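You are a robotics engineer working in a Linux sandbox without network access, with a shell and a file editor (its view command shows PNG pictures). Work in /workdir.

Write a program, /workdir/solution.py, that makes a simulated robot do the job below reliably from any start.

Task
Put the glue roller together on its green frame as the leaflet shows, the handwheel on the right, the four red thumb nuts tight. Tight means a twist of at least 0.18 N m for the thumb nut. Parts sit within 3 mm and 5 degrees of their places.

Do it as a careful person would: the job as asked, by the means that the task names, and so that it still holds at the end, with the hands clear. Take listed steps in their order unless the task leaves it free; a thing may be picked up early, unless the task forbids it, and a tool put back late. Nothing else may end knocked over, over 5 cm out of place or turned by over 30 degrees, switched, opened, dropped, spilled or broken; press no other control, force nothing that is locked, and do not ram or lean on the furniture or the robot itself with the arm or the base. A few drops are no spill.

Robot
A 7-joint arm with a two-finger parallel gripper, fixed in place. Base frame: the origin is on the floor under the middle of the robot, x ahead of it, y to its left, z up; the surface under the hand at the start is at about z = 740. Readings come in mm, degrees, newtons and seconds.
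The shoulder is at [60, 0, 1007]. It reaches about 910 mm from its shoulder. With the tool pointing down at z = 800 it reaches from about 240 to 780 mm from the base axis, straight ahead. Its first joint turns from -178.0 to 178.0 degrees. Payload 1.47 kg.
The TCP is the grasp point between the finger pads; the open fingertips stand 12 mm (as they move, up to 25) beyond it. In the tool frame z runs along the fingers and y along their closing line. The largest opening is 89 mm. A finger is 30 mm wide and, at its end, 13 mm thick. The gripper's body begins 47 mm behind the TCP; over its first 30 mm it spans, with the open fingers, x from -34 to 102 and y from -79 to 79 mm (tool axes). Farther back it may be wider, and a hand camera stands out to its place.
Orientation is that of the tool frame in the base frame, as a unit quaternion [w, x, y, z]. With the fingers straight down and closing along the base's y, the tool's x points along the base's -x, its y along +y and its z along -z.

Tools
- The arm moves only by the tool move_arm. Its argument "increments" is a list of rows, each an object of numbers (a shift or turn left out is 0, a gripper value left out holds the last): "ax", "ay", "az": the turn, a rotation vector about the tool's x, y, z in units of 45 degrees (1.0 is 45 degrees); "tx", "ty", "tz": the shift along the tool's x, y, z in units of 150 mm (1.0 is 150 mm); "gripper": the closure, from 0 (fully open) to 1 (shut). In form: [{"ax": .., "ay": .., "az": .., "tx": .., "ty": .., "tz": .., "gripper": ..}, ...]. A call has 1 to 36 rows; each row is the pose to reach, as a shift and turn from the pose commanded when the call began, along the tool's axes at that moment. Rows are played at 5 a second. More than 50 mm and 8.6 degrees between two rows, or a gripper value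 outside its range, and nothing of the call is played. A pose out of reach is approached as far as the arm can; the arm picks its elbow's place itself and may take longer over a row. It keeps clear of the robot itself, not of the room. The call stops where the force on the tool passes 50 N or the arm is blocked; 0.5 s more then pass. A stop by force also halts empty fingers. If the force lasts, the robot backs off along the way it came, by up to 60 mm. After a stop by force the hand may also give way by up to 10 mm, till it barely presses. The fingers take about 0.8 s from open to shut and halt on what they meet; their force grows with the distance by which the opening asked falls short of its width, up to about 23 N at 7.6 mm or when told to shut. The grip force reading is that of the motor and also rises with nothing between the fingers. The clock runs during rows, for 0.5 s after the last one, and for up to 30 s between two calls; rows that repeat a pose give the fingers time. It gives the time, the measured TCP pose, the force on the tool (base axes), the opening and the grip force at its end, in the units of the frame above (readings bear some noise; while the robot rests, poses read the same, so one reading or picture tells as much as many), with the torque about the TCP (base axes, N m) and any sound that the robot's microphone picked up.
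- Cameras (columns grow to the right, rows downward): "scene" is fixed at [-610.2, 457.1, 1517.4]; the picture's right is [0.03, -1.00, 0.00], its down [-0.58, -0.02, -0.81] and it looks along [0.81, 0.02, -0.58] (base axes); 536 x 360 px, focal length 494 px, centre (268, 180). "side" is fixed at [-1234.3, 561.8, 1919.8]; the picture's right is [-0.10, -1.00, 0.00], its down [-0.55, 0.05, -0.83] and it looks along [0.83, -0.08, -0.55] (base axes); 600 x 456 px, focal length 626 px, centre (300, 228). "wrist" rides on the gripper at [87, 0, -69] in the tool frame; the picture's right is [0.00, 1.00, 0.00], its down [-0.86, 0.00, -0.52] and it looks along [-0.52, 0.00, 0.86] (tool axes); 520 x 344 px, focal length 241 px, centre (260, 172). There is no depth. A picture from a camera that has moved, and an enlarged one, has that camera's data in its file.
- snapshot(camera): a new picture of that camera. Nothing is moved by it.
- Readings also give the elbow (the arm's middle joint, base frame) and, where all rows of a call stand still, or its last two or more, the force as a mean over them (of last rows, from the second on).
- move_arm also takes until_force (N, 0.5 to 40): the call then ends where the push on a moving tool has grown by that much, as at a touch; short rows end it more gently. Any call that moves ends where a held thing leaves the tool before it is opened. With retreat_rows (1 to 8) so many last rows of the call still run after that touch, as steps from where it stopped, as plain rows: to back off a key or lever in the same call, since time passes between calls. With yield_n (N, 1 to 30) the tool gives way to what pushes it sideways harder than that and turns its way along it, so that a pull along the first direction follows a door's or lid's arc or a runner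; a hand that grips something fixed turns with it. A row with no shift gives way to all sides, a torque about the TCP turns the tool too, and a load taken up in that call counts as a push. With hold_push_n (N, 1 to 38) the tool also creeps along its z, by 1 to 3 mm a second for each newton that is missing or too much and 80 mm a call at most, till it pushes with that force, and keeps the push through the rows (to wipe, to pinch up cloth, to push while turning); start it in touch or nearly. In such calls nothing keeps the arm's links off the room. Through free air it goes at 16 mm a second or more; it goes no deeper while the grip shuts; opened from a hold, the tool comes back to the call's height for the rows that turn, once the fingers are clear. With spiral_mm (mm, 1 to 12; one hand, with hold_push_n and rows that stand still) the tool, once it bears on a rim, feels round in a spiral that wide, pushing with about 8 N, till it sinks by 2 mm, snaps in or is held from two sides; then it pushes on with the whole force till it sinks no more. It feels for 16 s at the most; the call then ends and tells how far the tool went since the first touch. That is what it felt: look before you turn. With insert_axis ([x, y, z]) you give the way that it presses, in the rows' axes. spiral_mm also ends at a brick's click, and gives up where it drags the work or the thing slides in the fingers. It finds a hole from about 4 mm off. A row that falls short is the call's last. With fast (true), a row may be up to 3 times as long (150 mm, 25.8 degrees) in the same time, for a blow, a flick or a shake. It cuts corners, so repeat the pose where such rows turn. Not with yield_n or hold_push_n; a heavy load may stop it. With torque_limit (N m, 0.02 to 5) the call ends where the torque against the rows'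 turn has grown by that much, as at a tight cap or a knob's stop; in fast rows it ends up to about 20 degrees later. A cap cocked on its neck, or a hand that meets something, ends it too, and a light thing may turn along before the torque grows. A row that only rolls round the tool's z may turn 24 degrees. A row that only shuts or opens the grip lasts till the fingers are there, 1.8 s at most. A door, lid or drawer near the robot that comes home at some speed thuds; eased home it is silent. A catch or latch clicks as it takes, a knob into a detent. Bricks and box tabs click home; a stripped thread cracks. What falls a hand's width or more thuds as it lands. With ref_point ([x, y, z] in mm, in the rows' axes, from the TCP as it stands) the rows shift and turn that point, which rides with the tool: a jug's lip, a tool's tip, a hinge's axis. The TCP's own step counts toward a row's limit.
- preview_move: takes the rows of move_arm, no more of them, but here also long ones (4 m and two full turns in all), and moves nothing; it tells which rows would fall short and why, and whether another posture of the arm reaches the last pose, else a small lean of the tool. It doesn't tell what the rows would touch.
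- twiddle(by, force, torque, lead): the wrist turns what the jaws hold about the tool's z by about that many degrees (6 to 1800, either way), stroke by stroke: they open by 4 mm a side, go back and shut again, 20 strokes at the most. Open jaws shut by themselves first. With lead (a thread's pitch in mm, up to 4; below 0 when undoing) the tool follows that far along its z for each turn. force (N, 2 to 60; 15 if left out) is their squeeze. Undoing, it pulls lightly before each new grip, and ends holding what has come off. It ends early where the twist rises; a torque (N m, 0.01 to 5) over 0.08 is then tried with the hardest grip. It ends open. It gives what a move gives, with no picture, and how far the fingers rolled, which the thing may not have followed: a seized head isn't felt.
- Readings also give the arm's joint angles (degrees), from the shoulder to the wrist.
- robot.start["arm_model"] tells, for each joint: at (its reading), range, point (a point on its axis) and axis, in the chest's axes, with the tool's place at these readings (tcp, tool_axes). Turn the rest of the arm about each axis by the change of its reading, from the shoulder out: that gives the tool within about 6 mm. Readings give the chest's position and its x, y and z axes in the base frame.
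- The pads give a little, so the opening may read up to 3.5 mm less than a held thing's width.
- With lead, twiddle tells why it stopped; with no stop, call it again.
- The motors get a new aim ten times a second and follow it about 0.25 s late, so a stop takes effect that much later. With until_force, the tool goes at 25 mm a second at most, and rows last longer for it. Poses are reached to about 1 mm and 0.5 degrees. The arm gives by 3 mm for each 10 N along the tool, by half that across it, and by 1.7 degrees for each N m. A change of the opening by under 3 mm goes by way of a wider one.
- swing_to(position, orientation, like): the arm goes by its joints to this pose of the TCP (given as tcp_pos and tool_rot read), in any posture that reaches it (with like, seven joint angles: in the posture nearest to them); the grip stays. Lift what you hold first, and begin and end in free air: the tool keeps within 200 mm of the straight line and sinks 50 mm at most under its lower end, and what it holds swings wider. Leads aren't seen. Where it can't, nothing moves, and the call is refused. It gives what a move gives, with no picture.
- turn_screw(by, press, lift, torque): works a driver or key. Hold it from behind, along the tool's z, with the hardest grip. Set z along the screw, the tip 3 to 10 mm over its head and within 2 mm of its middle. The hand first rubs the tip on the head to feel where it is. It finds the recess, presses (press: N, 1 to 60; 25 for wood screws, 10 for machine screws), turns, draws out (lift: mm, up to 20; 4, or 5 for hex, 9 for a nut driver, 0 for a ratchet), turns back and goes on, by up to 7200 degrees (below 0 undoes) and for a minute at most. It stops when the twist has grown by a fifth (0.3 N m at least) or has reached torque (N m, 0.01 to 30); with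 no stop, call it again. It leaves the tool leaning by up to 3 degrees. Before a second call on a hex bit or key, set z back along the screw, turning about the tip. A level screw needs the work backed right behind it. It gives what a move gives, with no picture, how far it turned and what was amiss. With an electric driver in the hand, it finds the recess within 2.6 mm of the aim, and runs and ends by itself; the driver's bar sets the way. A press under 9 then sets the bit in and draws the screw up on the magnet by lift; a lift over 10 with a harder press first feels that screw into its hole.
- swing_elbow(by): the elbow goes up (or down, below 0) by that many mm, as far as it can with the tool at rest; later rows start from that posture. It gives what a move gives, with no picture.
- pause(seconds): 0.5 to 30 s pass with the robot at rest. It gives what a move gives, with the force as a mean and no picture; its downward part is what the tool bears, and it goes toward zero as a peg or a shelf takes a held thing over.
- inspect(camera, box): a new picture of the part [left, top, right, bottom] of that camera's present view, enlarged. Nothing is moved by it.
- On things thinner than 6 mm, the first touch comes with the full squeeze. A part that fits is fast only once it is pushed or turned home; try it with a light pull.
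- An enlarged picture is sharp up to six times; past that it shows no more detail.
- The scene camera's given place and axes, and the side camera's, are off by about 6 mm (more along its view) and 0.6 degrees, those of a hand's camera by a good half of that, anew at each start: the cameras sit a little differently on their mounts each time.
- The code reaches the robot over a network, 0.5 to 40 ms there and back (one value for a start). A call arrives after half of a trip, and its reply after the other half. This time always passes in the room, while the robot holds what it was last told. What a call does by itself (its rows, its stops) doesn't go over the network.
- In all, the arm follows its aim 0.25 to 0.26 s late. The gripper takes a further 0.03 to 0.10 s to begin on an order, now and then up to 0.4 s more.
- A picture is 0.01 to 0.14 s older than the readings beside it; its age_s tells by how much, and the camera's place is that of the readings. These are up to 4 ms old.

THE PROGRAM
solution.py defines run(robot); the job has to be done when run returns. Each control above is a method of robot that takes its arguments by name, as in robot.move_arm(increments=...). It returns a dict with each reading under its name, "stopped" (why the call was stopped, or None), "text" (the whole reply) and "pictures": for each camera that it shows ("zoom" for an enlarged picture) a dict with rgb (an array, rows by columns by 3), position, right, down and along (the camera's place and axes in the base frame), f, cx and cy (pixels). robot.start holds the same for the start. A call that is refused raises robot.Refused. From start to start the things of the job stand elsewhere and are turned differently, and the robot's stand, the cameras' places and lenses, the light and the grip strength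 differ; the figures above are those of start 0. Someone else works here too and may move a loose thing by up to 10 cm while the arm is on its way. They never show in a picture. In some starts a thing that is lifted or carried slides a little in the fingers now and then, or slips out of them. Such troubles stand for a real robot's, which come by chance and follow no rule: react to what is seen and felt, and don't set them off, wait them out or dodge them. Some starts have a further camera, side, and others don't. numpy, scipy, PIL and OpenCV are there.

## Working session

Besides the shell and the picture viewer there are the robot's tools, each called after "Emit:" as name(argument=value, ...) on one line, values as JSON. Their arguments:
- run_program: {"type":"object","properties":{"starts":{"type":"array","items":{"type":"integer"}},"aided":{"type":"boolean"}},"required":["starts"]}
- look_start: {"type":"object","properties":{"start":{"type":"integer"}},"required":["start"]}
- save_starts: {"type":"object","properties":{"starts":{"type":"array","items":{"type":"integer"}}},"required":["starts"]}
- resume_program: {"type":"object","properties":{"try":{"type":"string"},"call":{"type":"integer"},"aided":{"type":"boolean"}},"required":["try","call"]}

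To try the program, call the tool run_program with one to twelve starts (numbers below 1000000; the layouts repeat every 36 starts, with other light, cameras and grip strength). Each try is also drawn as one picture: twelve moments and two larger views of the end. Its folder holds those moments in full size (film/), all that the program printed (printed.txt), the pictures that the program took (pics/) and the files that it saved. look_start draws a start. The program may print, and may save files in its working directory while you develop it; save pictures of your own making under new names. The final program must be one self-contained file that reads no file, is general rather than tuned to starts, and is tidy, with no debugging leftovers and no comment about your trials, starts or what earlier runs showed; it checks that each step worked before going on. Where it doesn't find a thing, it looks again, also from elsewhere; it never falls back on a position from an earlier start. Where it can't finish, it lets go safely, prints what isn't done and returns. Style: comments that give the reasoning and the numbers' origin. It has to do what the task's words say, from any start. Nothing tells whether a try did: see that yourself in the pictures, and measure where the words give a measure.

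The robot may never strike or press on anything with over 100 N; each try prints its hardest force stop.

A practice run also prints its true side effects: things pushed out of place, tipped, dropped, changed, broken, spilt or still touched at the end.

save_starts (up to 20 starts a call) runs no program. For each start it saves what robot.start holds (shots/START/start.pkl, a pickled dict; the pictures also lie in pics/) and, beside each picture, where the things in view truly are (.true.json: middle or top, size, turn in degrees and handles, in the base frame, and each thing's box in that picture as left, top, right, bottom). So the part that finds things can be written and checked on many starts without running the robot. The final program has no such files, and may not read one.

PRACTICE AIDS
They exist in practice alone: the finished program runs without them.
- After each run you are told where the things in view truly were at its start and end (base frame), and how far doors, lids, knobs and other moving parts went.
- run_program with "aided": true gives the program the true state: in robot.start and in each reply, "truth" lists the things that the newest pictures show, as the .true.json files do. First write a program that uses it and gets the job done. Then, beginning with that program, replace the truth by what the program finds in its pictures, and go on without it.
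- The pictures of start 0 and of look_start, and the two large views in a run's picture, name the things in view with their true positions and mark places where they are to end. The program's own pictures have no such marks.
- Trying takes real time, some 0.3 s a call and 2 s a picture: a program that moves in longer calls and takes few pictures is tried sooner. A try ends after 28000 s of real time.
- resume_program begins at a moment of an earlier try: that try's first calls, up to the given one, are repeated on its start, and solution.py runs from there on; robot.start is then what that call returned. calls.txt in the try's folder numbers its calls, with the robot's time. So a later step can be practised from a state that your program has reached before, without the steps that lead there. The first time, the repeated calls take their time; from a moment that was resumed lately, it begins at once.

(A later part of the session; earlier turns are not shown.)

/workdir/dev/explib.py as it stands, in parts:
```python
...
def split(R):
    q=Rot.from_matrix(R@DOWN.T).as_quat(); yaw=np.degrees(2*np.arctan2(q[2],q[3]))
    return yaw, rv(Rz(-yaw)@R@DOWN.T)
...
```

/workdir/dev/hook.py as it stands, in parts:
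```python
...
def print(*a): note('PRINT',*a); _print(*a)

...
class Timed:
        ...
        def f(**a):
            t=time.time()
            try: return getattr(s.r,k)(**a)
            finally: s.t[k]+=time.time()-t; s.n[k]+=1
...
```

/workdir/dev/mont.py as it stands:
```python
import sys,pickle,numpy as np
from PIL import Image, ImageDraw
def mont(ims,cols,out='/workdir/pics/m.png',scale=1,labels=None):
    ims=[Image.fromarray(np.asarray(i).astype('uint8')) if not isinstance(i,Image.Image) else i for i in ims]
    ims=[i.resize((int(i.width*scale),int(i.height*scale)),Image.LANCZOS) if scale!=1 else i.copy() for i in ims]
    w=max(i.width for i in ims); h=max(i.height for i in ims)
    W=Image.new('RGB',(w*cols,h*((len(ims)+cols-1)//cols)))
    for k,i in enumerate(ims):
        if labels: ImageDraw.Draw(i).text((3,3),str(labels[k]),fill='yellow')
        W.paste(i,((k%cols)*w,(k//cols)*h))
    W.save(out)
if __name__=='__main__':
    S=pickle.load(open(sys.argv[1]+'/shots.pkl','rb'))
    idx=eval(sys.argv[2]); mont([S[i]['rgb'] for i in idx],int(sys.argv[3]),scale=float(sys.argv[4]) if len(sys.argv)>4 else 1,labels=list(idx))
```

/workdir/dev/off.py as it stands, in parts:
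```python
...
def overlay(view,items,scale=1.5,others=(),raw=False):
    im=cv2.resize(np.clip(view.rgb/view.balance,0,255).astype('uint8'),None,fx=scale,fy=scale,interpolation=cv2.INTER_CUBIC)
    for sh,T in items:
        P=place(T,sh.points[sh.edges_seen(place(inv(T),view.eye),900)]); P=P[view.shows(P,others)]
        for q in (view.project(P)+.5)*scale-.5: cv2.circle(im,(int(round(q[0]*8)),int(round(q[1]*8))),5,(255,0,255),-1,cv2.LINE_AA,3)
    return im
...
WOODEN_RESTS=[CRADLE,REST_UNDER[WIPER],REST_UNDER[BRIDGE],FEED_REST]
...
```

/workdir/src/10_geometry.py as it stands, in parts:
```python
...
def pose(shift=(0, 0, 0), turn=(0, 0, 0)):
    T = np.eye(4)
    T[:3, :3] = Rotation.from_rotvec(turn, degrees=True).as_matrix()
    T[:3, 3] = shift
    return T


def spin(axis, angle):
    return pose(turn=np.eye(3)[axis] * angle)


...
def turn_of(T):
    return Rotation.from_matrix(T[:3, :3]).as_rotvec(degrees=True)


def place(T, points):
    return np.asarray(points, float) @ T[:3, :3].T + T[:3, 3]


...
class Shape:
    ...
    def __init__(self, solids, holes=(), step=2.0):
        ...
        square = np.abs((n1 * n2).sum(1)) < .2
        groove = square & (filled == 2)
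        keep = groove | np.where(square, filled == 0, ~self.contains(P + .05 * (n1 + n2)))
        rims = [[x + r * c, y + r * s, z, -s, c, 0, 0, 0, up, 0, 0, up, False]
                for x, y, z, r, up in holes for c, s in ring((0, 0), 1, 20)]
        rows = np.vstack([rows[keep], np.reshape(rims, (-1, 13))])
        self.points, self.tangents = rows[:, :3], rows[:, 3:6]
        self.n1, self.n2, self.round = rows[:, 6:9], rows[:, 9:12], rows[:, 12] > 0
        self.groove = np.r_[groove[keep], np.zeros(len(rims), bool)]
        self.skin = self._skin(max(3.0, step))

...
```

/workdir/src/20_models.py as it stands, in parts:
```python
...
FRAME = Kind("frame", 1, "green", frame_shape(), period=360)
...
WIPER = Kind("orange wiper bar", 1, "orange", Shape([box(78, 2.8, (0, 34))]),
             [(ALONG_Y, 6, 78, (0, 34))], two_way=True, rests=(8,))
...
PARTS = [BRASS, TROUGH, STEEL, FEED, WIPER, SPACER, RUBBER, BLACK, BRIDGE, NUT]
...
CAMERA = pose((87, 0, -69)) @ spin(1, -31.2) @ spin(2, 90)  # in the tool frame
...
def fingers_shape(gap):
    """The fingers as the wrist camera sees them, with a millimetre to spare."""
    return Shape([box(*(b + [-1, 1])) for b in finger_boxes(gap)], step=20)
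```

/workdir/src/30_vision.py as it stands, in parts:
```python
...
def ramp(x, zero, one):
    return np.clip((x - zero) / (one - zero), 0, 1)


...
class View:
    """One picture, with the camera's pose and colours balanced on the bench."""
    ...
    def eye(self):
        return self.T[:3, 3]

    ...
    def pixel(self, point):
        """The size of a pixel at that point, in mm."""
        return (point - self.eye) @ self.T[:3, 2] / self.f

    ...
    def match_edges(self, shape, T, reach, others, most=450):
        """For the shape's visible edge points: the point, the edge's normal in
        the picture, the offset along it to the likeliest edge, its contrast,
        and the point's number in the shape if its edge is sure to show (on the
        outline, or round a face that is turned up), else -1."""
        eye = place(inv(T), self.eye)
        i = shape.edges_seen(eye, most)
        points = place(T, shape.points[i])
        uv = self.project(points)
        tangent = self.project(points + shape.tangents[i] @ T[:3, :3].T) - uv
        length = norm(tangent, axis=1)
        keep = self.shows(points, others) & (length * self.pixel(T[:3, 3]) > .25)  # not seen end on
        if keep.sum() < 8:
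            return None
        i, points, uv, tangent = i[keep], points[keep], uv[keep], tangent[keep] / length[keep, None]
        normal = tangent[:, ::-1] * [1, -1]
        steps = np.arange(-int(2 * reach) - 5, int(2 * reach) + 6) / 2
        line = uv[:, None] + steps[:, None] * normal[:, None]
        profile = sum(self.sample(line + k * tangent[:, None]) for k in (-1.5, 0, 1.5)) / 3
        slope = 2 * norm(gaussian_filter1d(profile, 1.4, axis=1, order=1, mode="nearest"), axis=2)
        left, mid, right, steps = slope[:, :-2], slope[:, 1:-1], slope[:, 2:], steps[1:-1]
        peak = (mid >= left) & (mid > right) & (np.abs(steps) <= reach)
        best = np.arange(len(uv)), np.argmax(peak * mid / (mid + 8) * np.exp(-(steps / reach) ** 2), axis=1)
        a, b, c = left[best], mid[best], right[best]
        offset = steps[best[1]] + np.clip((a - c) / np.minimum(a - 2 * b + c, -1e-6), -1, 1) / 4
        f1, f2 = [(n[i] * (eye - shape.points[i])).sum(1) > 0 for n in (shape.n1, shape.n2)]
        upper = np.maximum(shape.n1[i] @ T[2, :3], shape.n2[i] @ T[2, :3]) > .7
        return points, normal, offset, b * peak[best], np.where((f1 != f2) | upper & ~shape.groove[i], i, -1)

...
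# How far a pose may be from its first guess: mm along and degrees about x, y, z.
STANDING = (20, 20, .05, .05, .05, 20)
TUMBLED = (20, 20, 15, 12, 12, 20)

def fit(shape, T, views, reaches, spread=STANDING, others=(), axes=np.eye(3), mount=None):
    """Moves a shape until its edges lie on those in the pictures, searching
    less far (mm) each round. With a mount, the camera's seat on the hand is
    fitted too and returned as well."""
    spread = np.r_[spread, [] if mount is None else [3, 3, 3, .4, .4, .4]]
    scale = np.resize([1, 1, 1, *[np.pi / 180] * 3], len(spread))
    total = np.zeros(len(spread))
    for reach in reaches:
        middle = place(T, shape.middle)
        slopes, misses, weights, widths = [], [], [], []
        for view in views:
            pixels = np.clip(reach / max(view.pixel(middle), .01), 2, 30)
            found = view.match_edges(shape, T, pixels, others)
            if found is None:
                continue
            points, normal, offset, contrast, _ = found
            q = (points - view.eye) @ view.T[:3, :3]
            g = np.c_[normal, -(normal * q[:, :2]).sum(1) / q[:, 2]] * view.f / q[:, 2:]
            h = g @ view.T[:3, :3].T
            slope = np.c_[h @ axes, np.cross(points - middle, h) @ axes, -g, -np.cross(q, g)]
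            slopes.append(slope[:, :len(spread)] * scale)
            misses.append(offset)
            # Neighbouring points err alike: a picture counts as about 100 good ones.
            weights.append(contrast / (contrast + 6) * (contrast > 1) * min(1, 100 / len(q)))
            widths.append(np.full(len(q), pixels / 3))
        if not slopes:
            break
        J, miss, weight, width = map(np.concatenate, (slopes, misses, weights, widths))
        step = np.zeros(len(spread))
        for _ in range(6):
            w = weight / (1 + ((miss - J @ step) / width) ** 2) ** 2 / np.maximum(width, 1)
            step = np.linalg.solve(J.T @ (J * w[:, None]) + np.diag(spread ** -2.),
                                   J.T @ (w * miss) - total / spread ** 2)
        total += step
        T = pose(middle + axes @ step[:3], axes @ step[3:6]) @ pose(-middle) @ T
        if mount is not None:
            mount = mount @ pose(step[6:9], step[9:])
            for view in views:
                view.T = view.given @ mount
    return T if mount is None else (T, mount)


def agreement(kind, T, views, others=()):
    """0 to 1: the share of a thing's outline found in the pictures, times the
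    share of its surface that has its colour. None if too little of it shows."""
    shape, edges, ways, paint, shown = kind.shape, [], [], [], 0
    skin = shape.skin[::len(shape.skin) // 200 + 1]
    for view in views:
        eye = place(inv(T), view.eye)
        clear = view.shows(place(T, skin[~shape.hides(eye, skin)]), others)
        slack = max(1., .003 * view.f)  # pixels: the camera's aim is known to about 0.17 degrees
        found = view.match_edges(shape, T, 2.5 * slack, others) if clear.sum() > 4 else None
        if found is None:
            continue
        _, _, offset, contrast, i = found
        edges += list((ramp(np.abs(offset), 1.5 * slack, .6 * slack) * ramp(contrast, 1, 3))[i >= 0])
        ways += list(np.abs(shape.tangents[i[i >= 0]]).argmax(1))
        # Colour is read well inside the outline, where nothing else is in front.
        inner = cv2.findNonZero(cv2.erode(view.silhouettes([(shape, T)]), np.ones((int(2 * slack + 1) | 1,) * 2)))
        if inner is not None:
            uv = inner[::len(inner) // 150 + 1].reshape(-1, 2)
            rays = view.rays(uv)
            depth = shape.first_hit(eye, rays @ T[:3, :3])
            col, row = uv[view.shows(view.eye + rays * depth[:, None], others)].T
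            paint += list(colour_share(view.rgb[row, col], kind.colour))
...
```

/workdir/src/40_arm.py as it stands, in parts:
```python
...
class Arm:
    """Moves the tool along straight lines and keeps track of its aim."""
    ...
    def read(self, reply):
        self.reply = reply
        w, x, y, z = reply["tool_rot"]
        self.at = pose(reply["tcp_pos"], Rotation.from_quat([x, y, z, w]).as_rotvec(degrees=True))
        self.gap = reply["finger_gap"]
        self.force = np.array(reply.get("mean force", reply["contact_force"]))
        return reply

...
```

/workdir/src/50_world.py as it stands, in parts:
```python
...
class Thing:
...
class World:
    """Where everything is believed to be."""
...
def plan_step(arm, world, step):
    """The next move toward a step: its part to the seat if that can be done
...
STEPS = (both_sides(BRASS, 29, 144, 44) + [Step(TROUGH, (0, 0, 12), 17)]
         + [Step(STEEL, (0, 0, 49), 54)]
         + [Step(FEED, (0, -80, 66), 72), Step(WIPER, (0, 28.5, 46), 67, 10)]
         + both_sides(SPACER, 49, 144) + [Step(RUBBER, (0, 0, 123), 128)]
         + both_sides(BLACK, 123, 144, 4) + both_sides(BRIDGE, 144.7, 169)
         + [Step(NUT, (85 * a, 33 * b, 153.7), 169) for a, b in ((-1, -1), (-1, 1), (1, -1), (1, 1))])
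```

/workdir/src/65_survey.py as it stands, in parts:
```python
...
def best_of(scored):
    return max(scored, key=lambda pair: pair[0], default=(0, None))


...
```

View /workdir/pics/m.png

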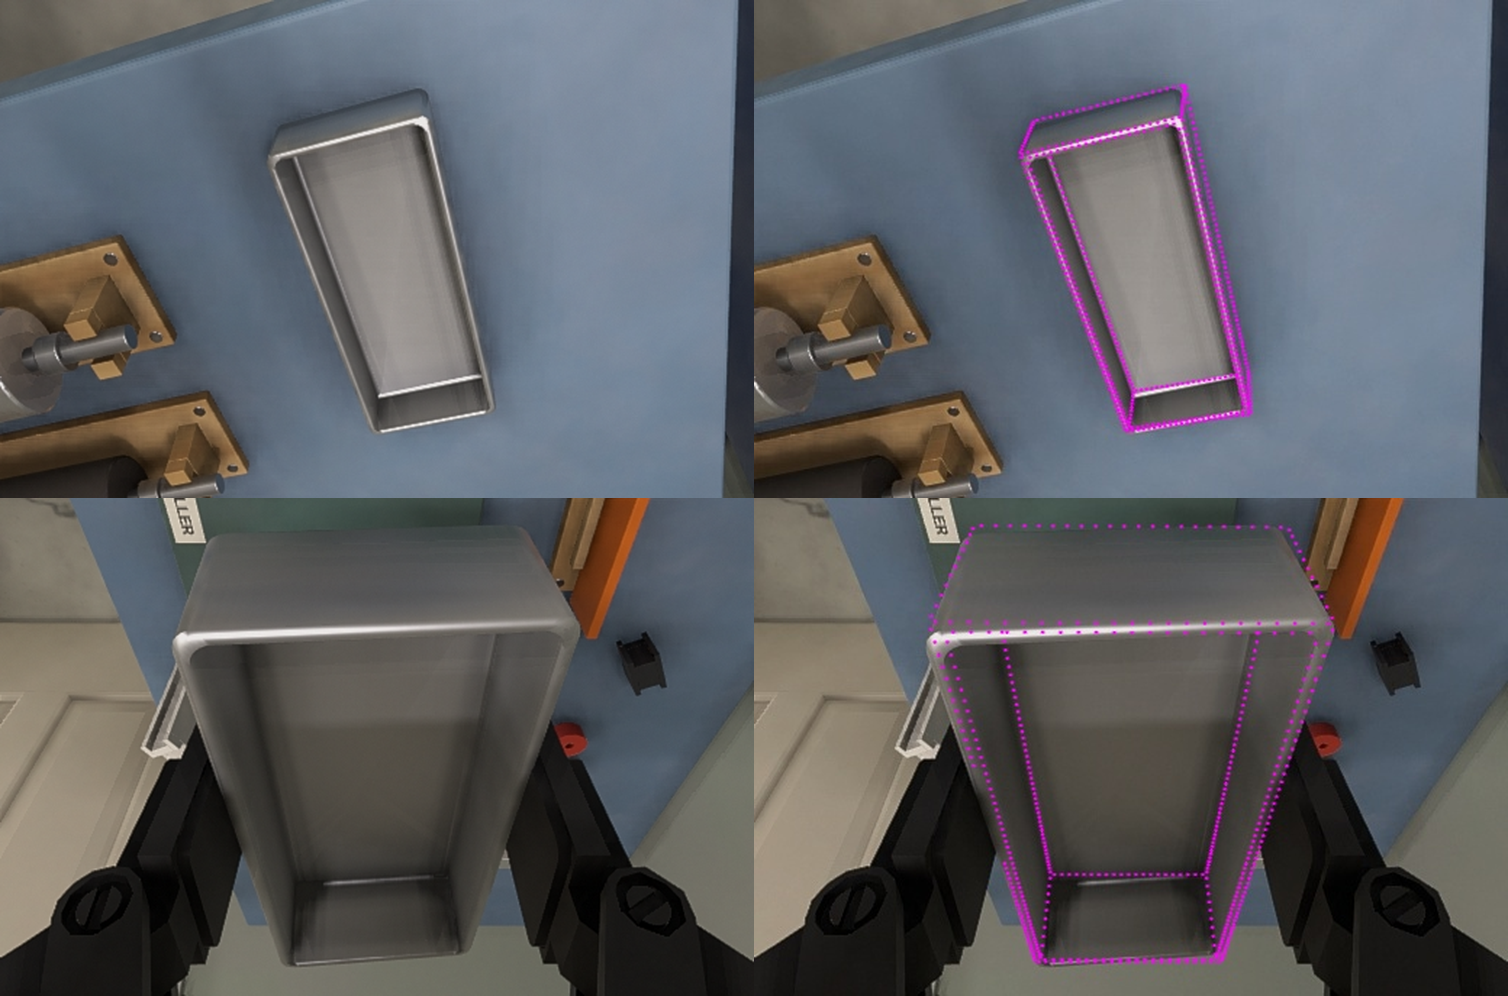

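```bash
cd /workdir; python - <<'E'
def sub(f,a,b,n=1):
    s=open(f).read(); assert s.count(a)>=1,(f,a); open(f,'w').write(s.replace(a,b) if n==0 else s.replace(a,b,n))
sub('src/10_geometry.py','''        self.groove = np.r_[''','''        self.outward = (self.n1 + self.n2) / (1 + (self.n1 * self.n2).sum(1, keepdims=True))
        self.groove = np.r_[''')
sub('src/30_vision.py','''        """For the shape's visible edge points: the point, the edge's normal in
        the picture, the offset along it to the likeliest edge, its contrast,
        and the point's number in the shape if its edge is sure to show (on the
        outline, or round a face that is turned up), else -1."""''','''        """For the shape's visible edge points: the point's number, the edge's
        normal in the picture, the offset along it to the likeliest edge, its
        contrast, and whether the edge is sure to show (on the outline, or
        round a face that is turned up)."""''')
sub('src/30_vision.py','''i, points, uv, tangent = i[keep], points[keep], uv[keep],''','''i, uv, tangent = i[keep], uv[keep],''')
sub('src/30_vision.py','''        return points, normal, offset, b * peak[best], np.where((f1 != f2) | upper & ~shape.groove[i], i, -1)''','''        return i, normal, offset, b * peak[best], (f1 != f2) | upper & ~shape.groove[i]''')
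sub('src/30_vision.py','''        _, _, offset, contrast, i = found
        edges += list((ramp(np.abs(offset), 1.5 * slack, .6 * slack) * ramp(contrast, 1, 3))[i >= 0])
        ways += list(np.abs(shape.tangents[i[i >= 0]]).argmax(1))''','''        i, _, offset, contrast, sure = found
        edges += list((ramp(np.abs(offset), 1.5 * slack, .6 * slack) * ramp(contrast, 1, 3))[sure])
        ways += list(np.abs(shape.tangents[i[sure]]).argmax(1))''')
s=open('src/30_vision.py').read()
a=s.index('def fit('); b=s.index('def agreement(')
s=s[:a]+'''def fit(shape, T, views, reaches, spread=STANDING, others=(), axes=np.eye(3), mount=None):
    """Moves a shape until its edges lie on those in the pictures, searching
    less far (mm) each round. With a mount, the camera's seat on the hand is
    fitted too and returned as well. Glare and rounded corners make a thing
    look a little stouter or slimmer; lest that be taken for a change of
    distance, it is an unknown of its own, the first."""
    spread = np.r_[GROW, spread, [] if mount is None else [3, 3, 3, .4, .4, .4]]
    scale = np.r_[1, np.resize([1, 1, 1, *[np.pi / 180] * 3], len(spread) - 1)]
    total = np.zeros(len(spread))
    for reach in reaches:
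        middle = place(T, shape.middle)
        slopes, misses, weights, widths = [], [], [], []
        for view in views:
            pixels = np.clip(reach / max(view.pixel(middle), .01), 2, 30)
            found = view.match_edges(shape, T, pixels, others)
            if found is None:
                continue
            i, normal, offset, contrast, _ = found
            points = place(T, shape.points[i])
            q = (points - view.eye) @ view.T[:3, :3]
            g = np.c_[normal, -(normal * q[:, :2]).sum(1) / q[:, 2]] * view.f / q[:, 2:]
            h = g @ view.T[:3, :3].T
            stouter = (h @ T[:3, :3] * shape.outward[i]).sum(1)
            slope = np.c_[stouter, h @ axes, np.cross(points - middle, h) @ axes, -g, -np.cross(q, g)]
            slopes.append(slope[:, :len(spread)] * scale)
            misses.append(offset)
            # Neighbouring points err alike: a picture counts as about 100 good ones.
            weights.append(contrast / (contrast + 6) * (contrast > 1) * min(1, 100 / len(q)))
            widths.append(np.full(len(q), pixels / 3))
        if not slopes:
            break
        J, miss, weight, width = map(np.concatenate, (slopes, misses, weights, widths))
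        step = np.zeros(len(spread))
        for _ in range(6):
            w = weight / (1 + ((miss - J @ step) / width) ** 2) ** 2 / np.maximum(width, 1)
            step = np.linalg.solve(J.T @ (J * w[:, None]) + np.diag(spread ** -2.),
                                   J.T @ (w * miss) - total / spread ** 2)
        total[1:] += step[1:]
        T = pose(middle + axes @ step[1:4], axes @ step[4:7]) @ pose(-middle) @ T
        if mount is not None:
            mount = mount @ pose(step[7:10], step[10:])
            for view in views:
                view.T = view.given @ mount
    return T if mount is None else (T, mount)


'''+s[b:]
s=s.replace("STANDING = (20,","GROW = .15\nSTANDING = (20,")
open('src/30_vision.py','w').write(s)
E
cat >> dev/off.py <<'E'
import json
from PIL import Image
ALLK={k.name:k for k in PARTS+[FRAME]+WOODEN_RESTS}
def load_world(path):
    S=pickle.load(open(path,'rb'))
    def th(d):
        t=Thing(ALLK[d['kind']],d['T']); t.__dict__.update({**d,'kind':t.kind}); return t
    W=World(th(S['frame'])); W.things=[th(d) for d in S['things']]; W.__dict__.update(S['world']); return W,S
_small={}
def raw_of(d,n):
    sm=lambda f:cv2.resize(cv2.imread(f),(52,34),interpolation=cv2.INTER_AREA).astype(float)
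    if d not in _small: pics=sorted(glob.glob(d+'/pics/*zoom.png')); _small[d]=pics,np.array([sm(f) for f in pics])
    pics,small=_small[d]; return pics[np.abs(small-sm(glob.glob(f'{d}/v{int(n):03d}*')[0])).mean((1,2,3)).argmin()]
def view_of(f,mount,gap=89):
    j=json.load(open(f[:-3]+'json')); j['rgb']=np.array(Image.open(f).convert('RGB')); v=View(j,mount)
    return v
def arm_of(s):
    class R: start=pickle.load(open(f'/workdir/shots/{s%36}/start.pkl','rb'))
    return Arm(R)
def d6(T): return np.r_[T[:3,3],turn_of(T)].round(1)
E
cat > /tmp/a.py <<'E'
exec(open('/workdir/dev/off.py').read())
import re
for d in ('runs/021_start66','runs/021_start43'):
    W,S=load_world(d+'/state0.pkl'); mount=S['job']['mount']; L=open(d+'/log.txt').read().split('\n'); ims=[]
    for k,l in enumerate(L):
        if l.startswith('plan orange'):
            kk=[j for j in range(k,k+6) if L[j].startswith('in hand')]
            if not kk: continue
            n=int(L[kk[0]+1].split()[1]); f=raw_of(d,n); v=view_of(f,mount)
            j=json.load(open(f[:-3]+'json'))
            # tool pose: camera direction of a zoomed picture is turned; take it from the seat geometry instead
            print(L[kk[0]],j['f'],j['cx'],j['cy'])
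            at=v.given@inv(CAMERA); v.fingers=[(fingers_shape(6),at)]
            res=[]
            for GROW in (.001,.15,.5):
                best=best_of([(agreement(WIPER,P,[v]) or 0,P) for P in [fit(WIPER.shape,at@pose((0,0,z))@spin(1,180),[v],(4,3,2,1.5,1,1,.7),(5,.5,3,.3,8,.3),axes=at[:3,:3]) for z in (36,40,44,48)]])
                res.append((round(best[0],2),d6(inv(at)@best[1]@spin(1,180))))
            print(*res); ims.append(overlay(v,[(WIPER.shape,best[1])],2))
mont(ims[:1],1)
E
python /tmp/a.py
```

```text
in hand [1.4, -1.1, -2.8, -0.2, 1.3, 0.1] 0.85 1 308.9 259.9 123.7
(np.float64(0.93), array([-2.6, -0.4, 43.4, -0.1, -1.7,  0.2])) (np.float64(0.93), array([-2.5, -0.4, 43.1, -0.1, -1.5,  0.2])) (np.float64(0.92), array([-2.4, -0.4, 42.9, -0.1, -1.4,  0.2]))
in hand [1.5, -0.9, -2.3, -0.2, 1.1, -0.0] 0.85 1 306.3 259.9 125.5
(np.float64(0.92), array([-0. , -0.5, 41.5, -0.1, -1.9,  0.2])) (np.float64(0.9), array([-1. , -0.5, 41. , -0.1, -1. ,  0.1])) (np.float64(0.88), array([-0.9, -0.5, 40. , -0.1, -0.3,  0.1]))
in hand [1.1, -0.6, -2.9, -0.2, 1.7, -0.0] 0.87 1 306.6 259.9 125.3
(np.float64(0.92), array([-1.6, -0.4, 41.8, -0.1, -2. ,  0.2])) (np.float64(0.91), array([-1.2, -0.4, 40.8, -0.1, -1.2,  0.2])) (np.float64(0.87), array([-1.2, -0.4, 39.8, -0. , -0.4,  0.1]))
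in hand [1.1, -1.1, -2.9, -0.1, 1.4, -0.0] 0.9 1 307.1 259.9 124.9
(np.float64(0.93), array([-0.4, -0.5, 41. , -0.1, -1.9,  0.2])) (np.float64(0.92), array([-1.6, -0.4, 40.5, -0. , -1. ,  0.1])) (np.float64(0.91), array([-1.4, -0.4, 39.6, -0. , -0.3,  0.1]))
in hand [0.8, -1.0, -2.9, -0.1, 1.7, 0.1] 0.83 1 308.7 260.0 123.8
(np.float64(0.9), array([-0.3, -0.5, 41.2, -0.1, -2. ,  0.2])) (np.float64(0.88), array([-1.4, -0.5, 40.7, -0.1, -1. ,  0.2])) (np.float64(0.89), array([-1.2, -0.5, 39.8, -0.1, -0.4,  0.1]))
in hand [0.3, -0.8, -0.8, -0.1, 5.1, -0.1] 0.92 1 307.4 259.9 124.7
(np.float64(0.95), array([-2.9, -0.4, 44.9, -0. ,  1.1,  0.2])) (np.float64(0.95), array([-3. , -0.4, 45.6, -0. ,  0.5,  0.2])) (np.float64(0.94), array([-3. , -0.4, 46.2, -0. ,  0. ,  0.2]))
in hand [1.1, -0.8, -2.1, -0.2, 1.7, -0.0] 0.9 1 308.7 260.0 123.8
(np.float64(0.92), array([-1.4, -0.5, 42.7, -0.1, -2.2,  0.3])) (np.float64(0.92), array([-2.7, -0.5, 43. , -0.1, -1.9,  0.2])) (np.float64(0.92), array([-2.7, -0.5, 42.8, -0.1, -1.7,  0.2]))
in hand [-0.2, -0.4, -1.5, -0.2, 1.3, 0.0] 0.95 1 308.7 260.0 123.8
(np.float64(0.87), array([-1.1,  0.1, 42.3,  0. , -2. , -0.2])) (np.float64(0.76), array([-4.9,  0.1, 42.1,  0. , -0.2, -0.1])) (np.float64(0.75), array([ 1.2,  0. , 48.1,  0. ,  3.2, -0. ]))
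```

```bash
cd /workdir; cat > /tmp/a.py <<'E'
exec(open('/workdir/dev/off.py').read())
ims=[]
for d,n in (('runs/021_start43',26),('runs/021_start66',None)):
    W,S=load_world(d+'/state0.pkl'); mount=S['job']['mount']; L=open(d+'/log.txt').read().split('\n')
    if n is None: k=[j for j,l in enumerate(L) if l.startswith('in hand [1.1, -1.1, -2.9')][0]; n=int(L[k+1].split()[1])
    v=view_of(raw_of(d,n),mount); at=v.given@inv(CAMERA)
    for it in ([],[(WIPER.shape,at@pose((0,0,45.2))@spin(1,180))]): ims.append(overlay(v,it,3)[:,600:960])
mont(ims,4)
E
python /tmp/a.py
```

```text
(no output)
```

View /workdir/pics/m.png

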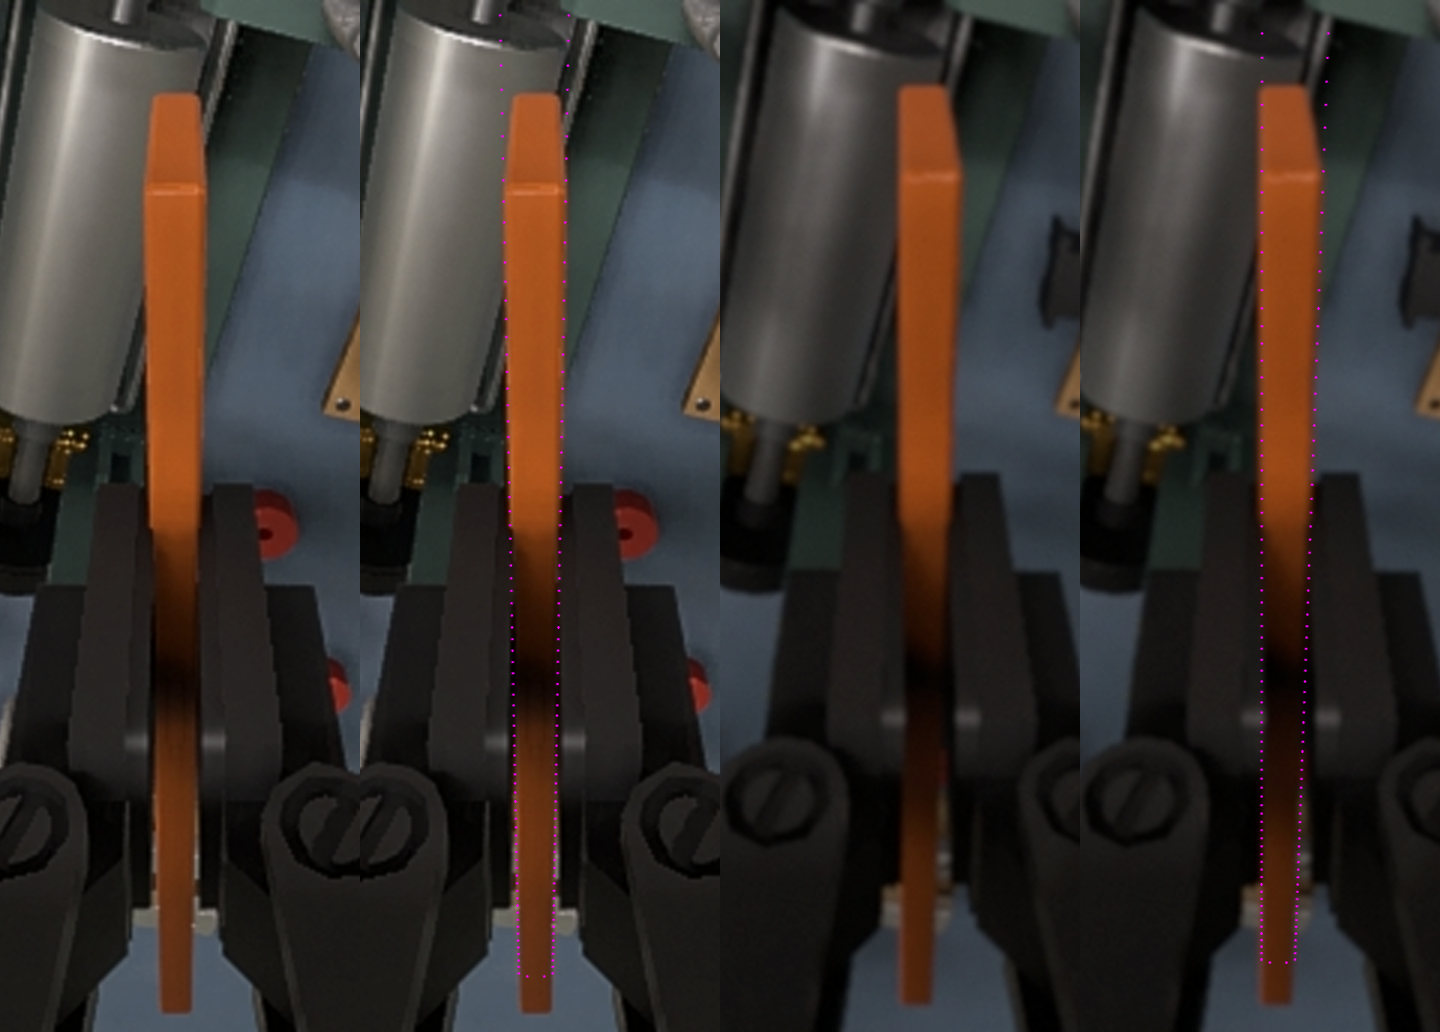

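```bash
cd /workdir; cat > /tmp/a.py <<'E'
exec(open('/workdir/dev/off.py').read())
import re
ims=[]
for d in ('runs/021_start66','runs/021_start43'):
    W,S=load_world(d+'/state0.pkl'); mount=S['job']['mount']; L=open(d+'/log.txt').read().split('\n')
    W,S=load_world(d+'/state5.pkl'); p,_=plan_step(arm_of(int(d[-2:])),W,STEPS[5]); print('nominal',d6(inv(p.grip.T)@spin(1,180)),inv(p.grip.T)[:3,3]); N=inv(p.grip.T)
    for k,l in enumerate(L):
        if l.startswith('plan orange'):
            kk=[j for j in range(k,k+6) if L[j].startswith('in hand')]
            if not kk: continue
            n=int(L[kk[0]+1].split()[1]); f=raw_of(d,n); v=view_of(f,mount)
            at=v.given@inv(CAMERA); v.fingers=[(fingers_shape(6),at)]
            res=[]
            for GROW in (.001,.15,.5):
                P=fit(WIPER.shape,at@N,[v],(4,3,2,1.5,1,1,.7),(5,.5,3,.3,8,.3),axes=at[:3,:3])
                res.append((float(round(agreement(WIPER,P,[v]),2)),d6(inv(at)@P@inv(N))[[0,2,4]]))
            print(L[kk[0]],*res)
    ims+=[overlay(v,[(WIPER.shape,T)],3)[:,600:960] for T in (at@N,P)]
mont(ims,4)
E
python /tmp/a.py
```

```text
nominal [-21.    0.   48.9   0.    0.  180. ] [-21.    -0.    48.95]
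in hand [1.4, -1.1, -2.8, -0.2, 1.3, 0.1] 0.85 1 (0.88, array([ 1.4, -2.9,  1.9])) (0.92, array([ 0.6, -1.2,  1.2])) (0.92, array([ 0.6, -1. ,  1.2]))
in hand [1.5, -0.9, -2.3, -0.2, 1.1, -0.0] 0.85 1 (0.9, array([ 1.7, -3.5,  1.6])) (0.92, array([ 1.1, -2. ,  1. ])) (0.87, array([ 1.2,  0.4, -0.2]))
in hand [1.1, -0.6, -2.9, -0.2, 1.7, -0.0] 0.87 1 (0.88, array([ 1.7, -4.1,  1.6])) (0.96, array([ 0.8, -1.9,  0.7])) (0.9, array([ 0.8,  0.1, -0.3]))
in hand [1.1, -1.1, -2.9, -0.1, 1.4, -0.0] 0.9 1 (0.9, array([ 1.4, -4.3,  1.8])) (0.95, array([ 0.4, -2. ,  0.8])) (0.89, array([ 0.4, -0.1, -0.1]))
in hand [0.8, -1.0, -2.9, -0.1, 1.7, 0.1] 0.83 1 (0.86, array([ 1.3, -3.7,  1.5])) (0.89, array([-0.1, -0.4,  0.1])) (0.86, array([-0.3,  0.3, -0.1]))
in hand [0.3, -0.8, -0.8, -0.1, 5.1, -0.1] 0.92 1 (0.89, array([ 1.2, -2.8,  4.3])) (0.94, array([ 0.1, -0.6,  3.5])) (0.94, array([ 0. , -0.2,  3.4]))
in hand [1.1, -0.8, -2.1, -0.2, 1.7, -0.0] 0.9 1 (0.92, array([ 0.9, -2.8,  1.6])) (0.91, array([ 0.4, -1.6,  1.1])) (0.89, array([-0.8,  1.1, -0. ]))
nominal [-21.    0.   48.9   0.    0.  180. ] [-21.    -0.    48.95]
in hand [-0.2, -0.4, -1.5, -0.2, 1.3, 0.0] 0.95 1 (0.96, array([-0. , -1.9,  1.1])) (0.97, array([-0.2, -1.5,  1. ])) (0.97, array([-0.2, -1.4,  1. ]))
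```

```bash
cd /workdir && ls && wc -l src/*.py
```

```text
__pycache__
build.sh
dev
pics
runs
shots
solution.py
src
start0
  178 src/10_geometry.py
  173 src/20_models.py
  294 src/30_vision.py
  167 src/40_arm.py
  331 src/50_world.py
  104 src/60_hand.py
  269 src/65_survey.py
  218 src/70_skills.py
  129 src/80_job.py
 1863 total
```

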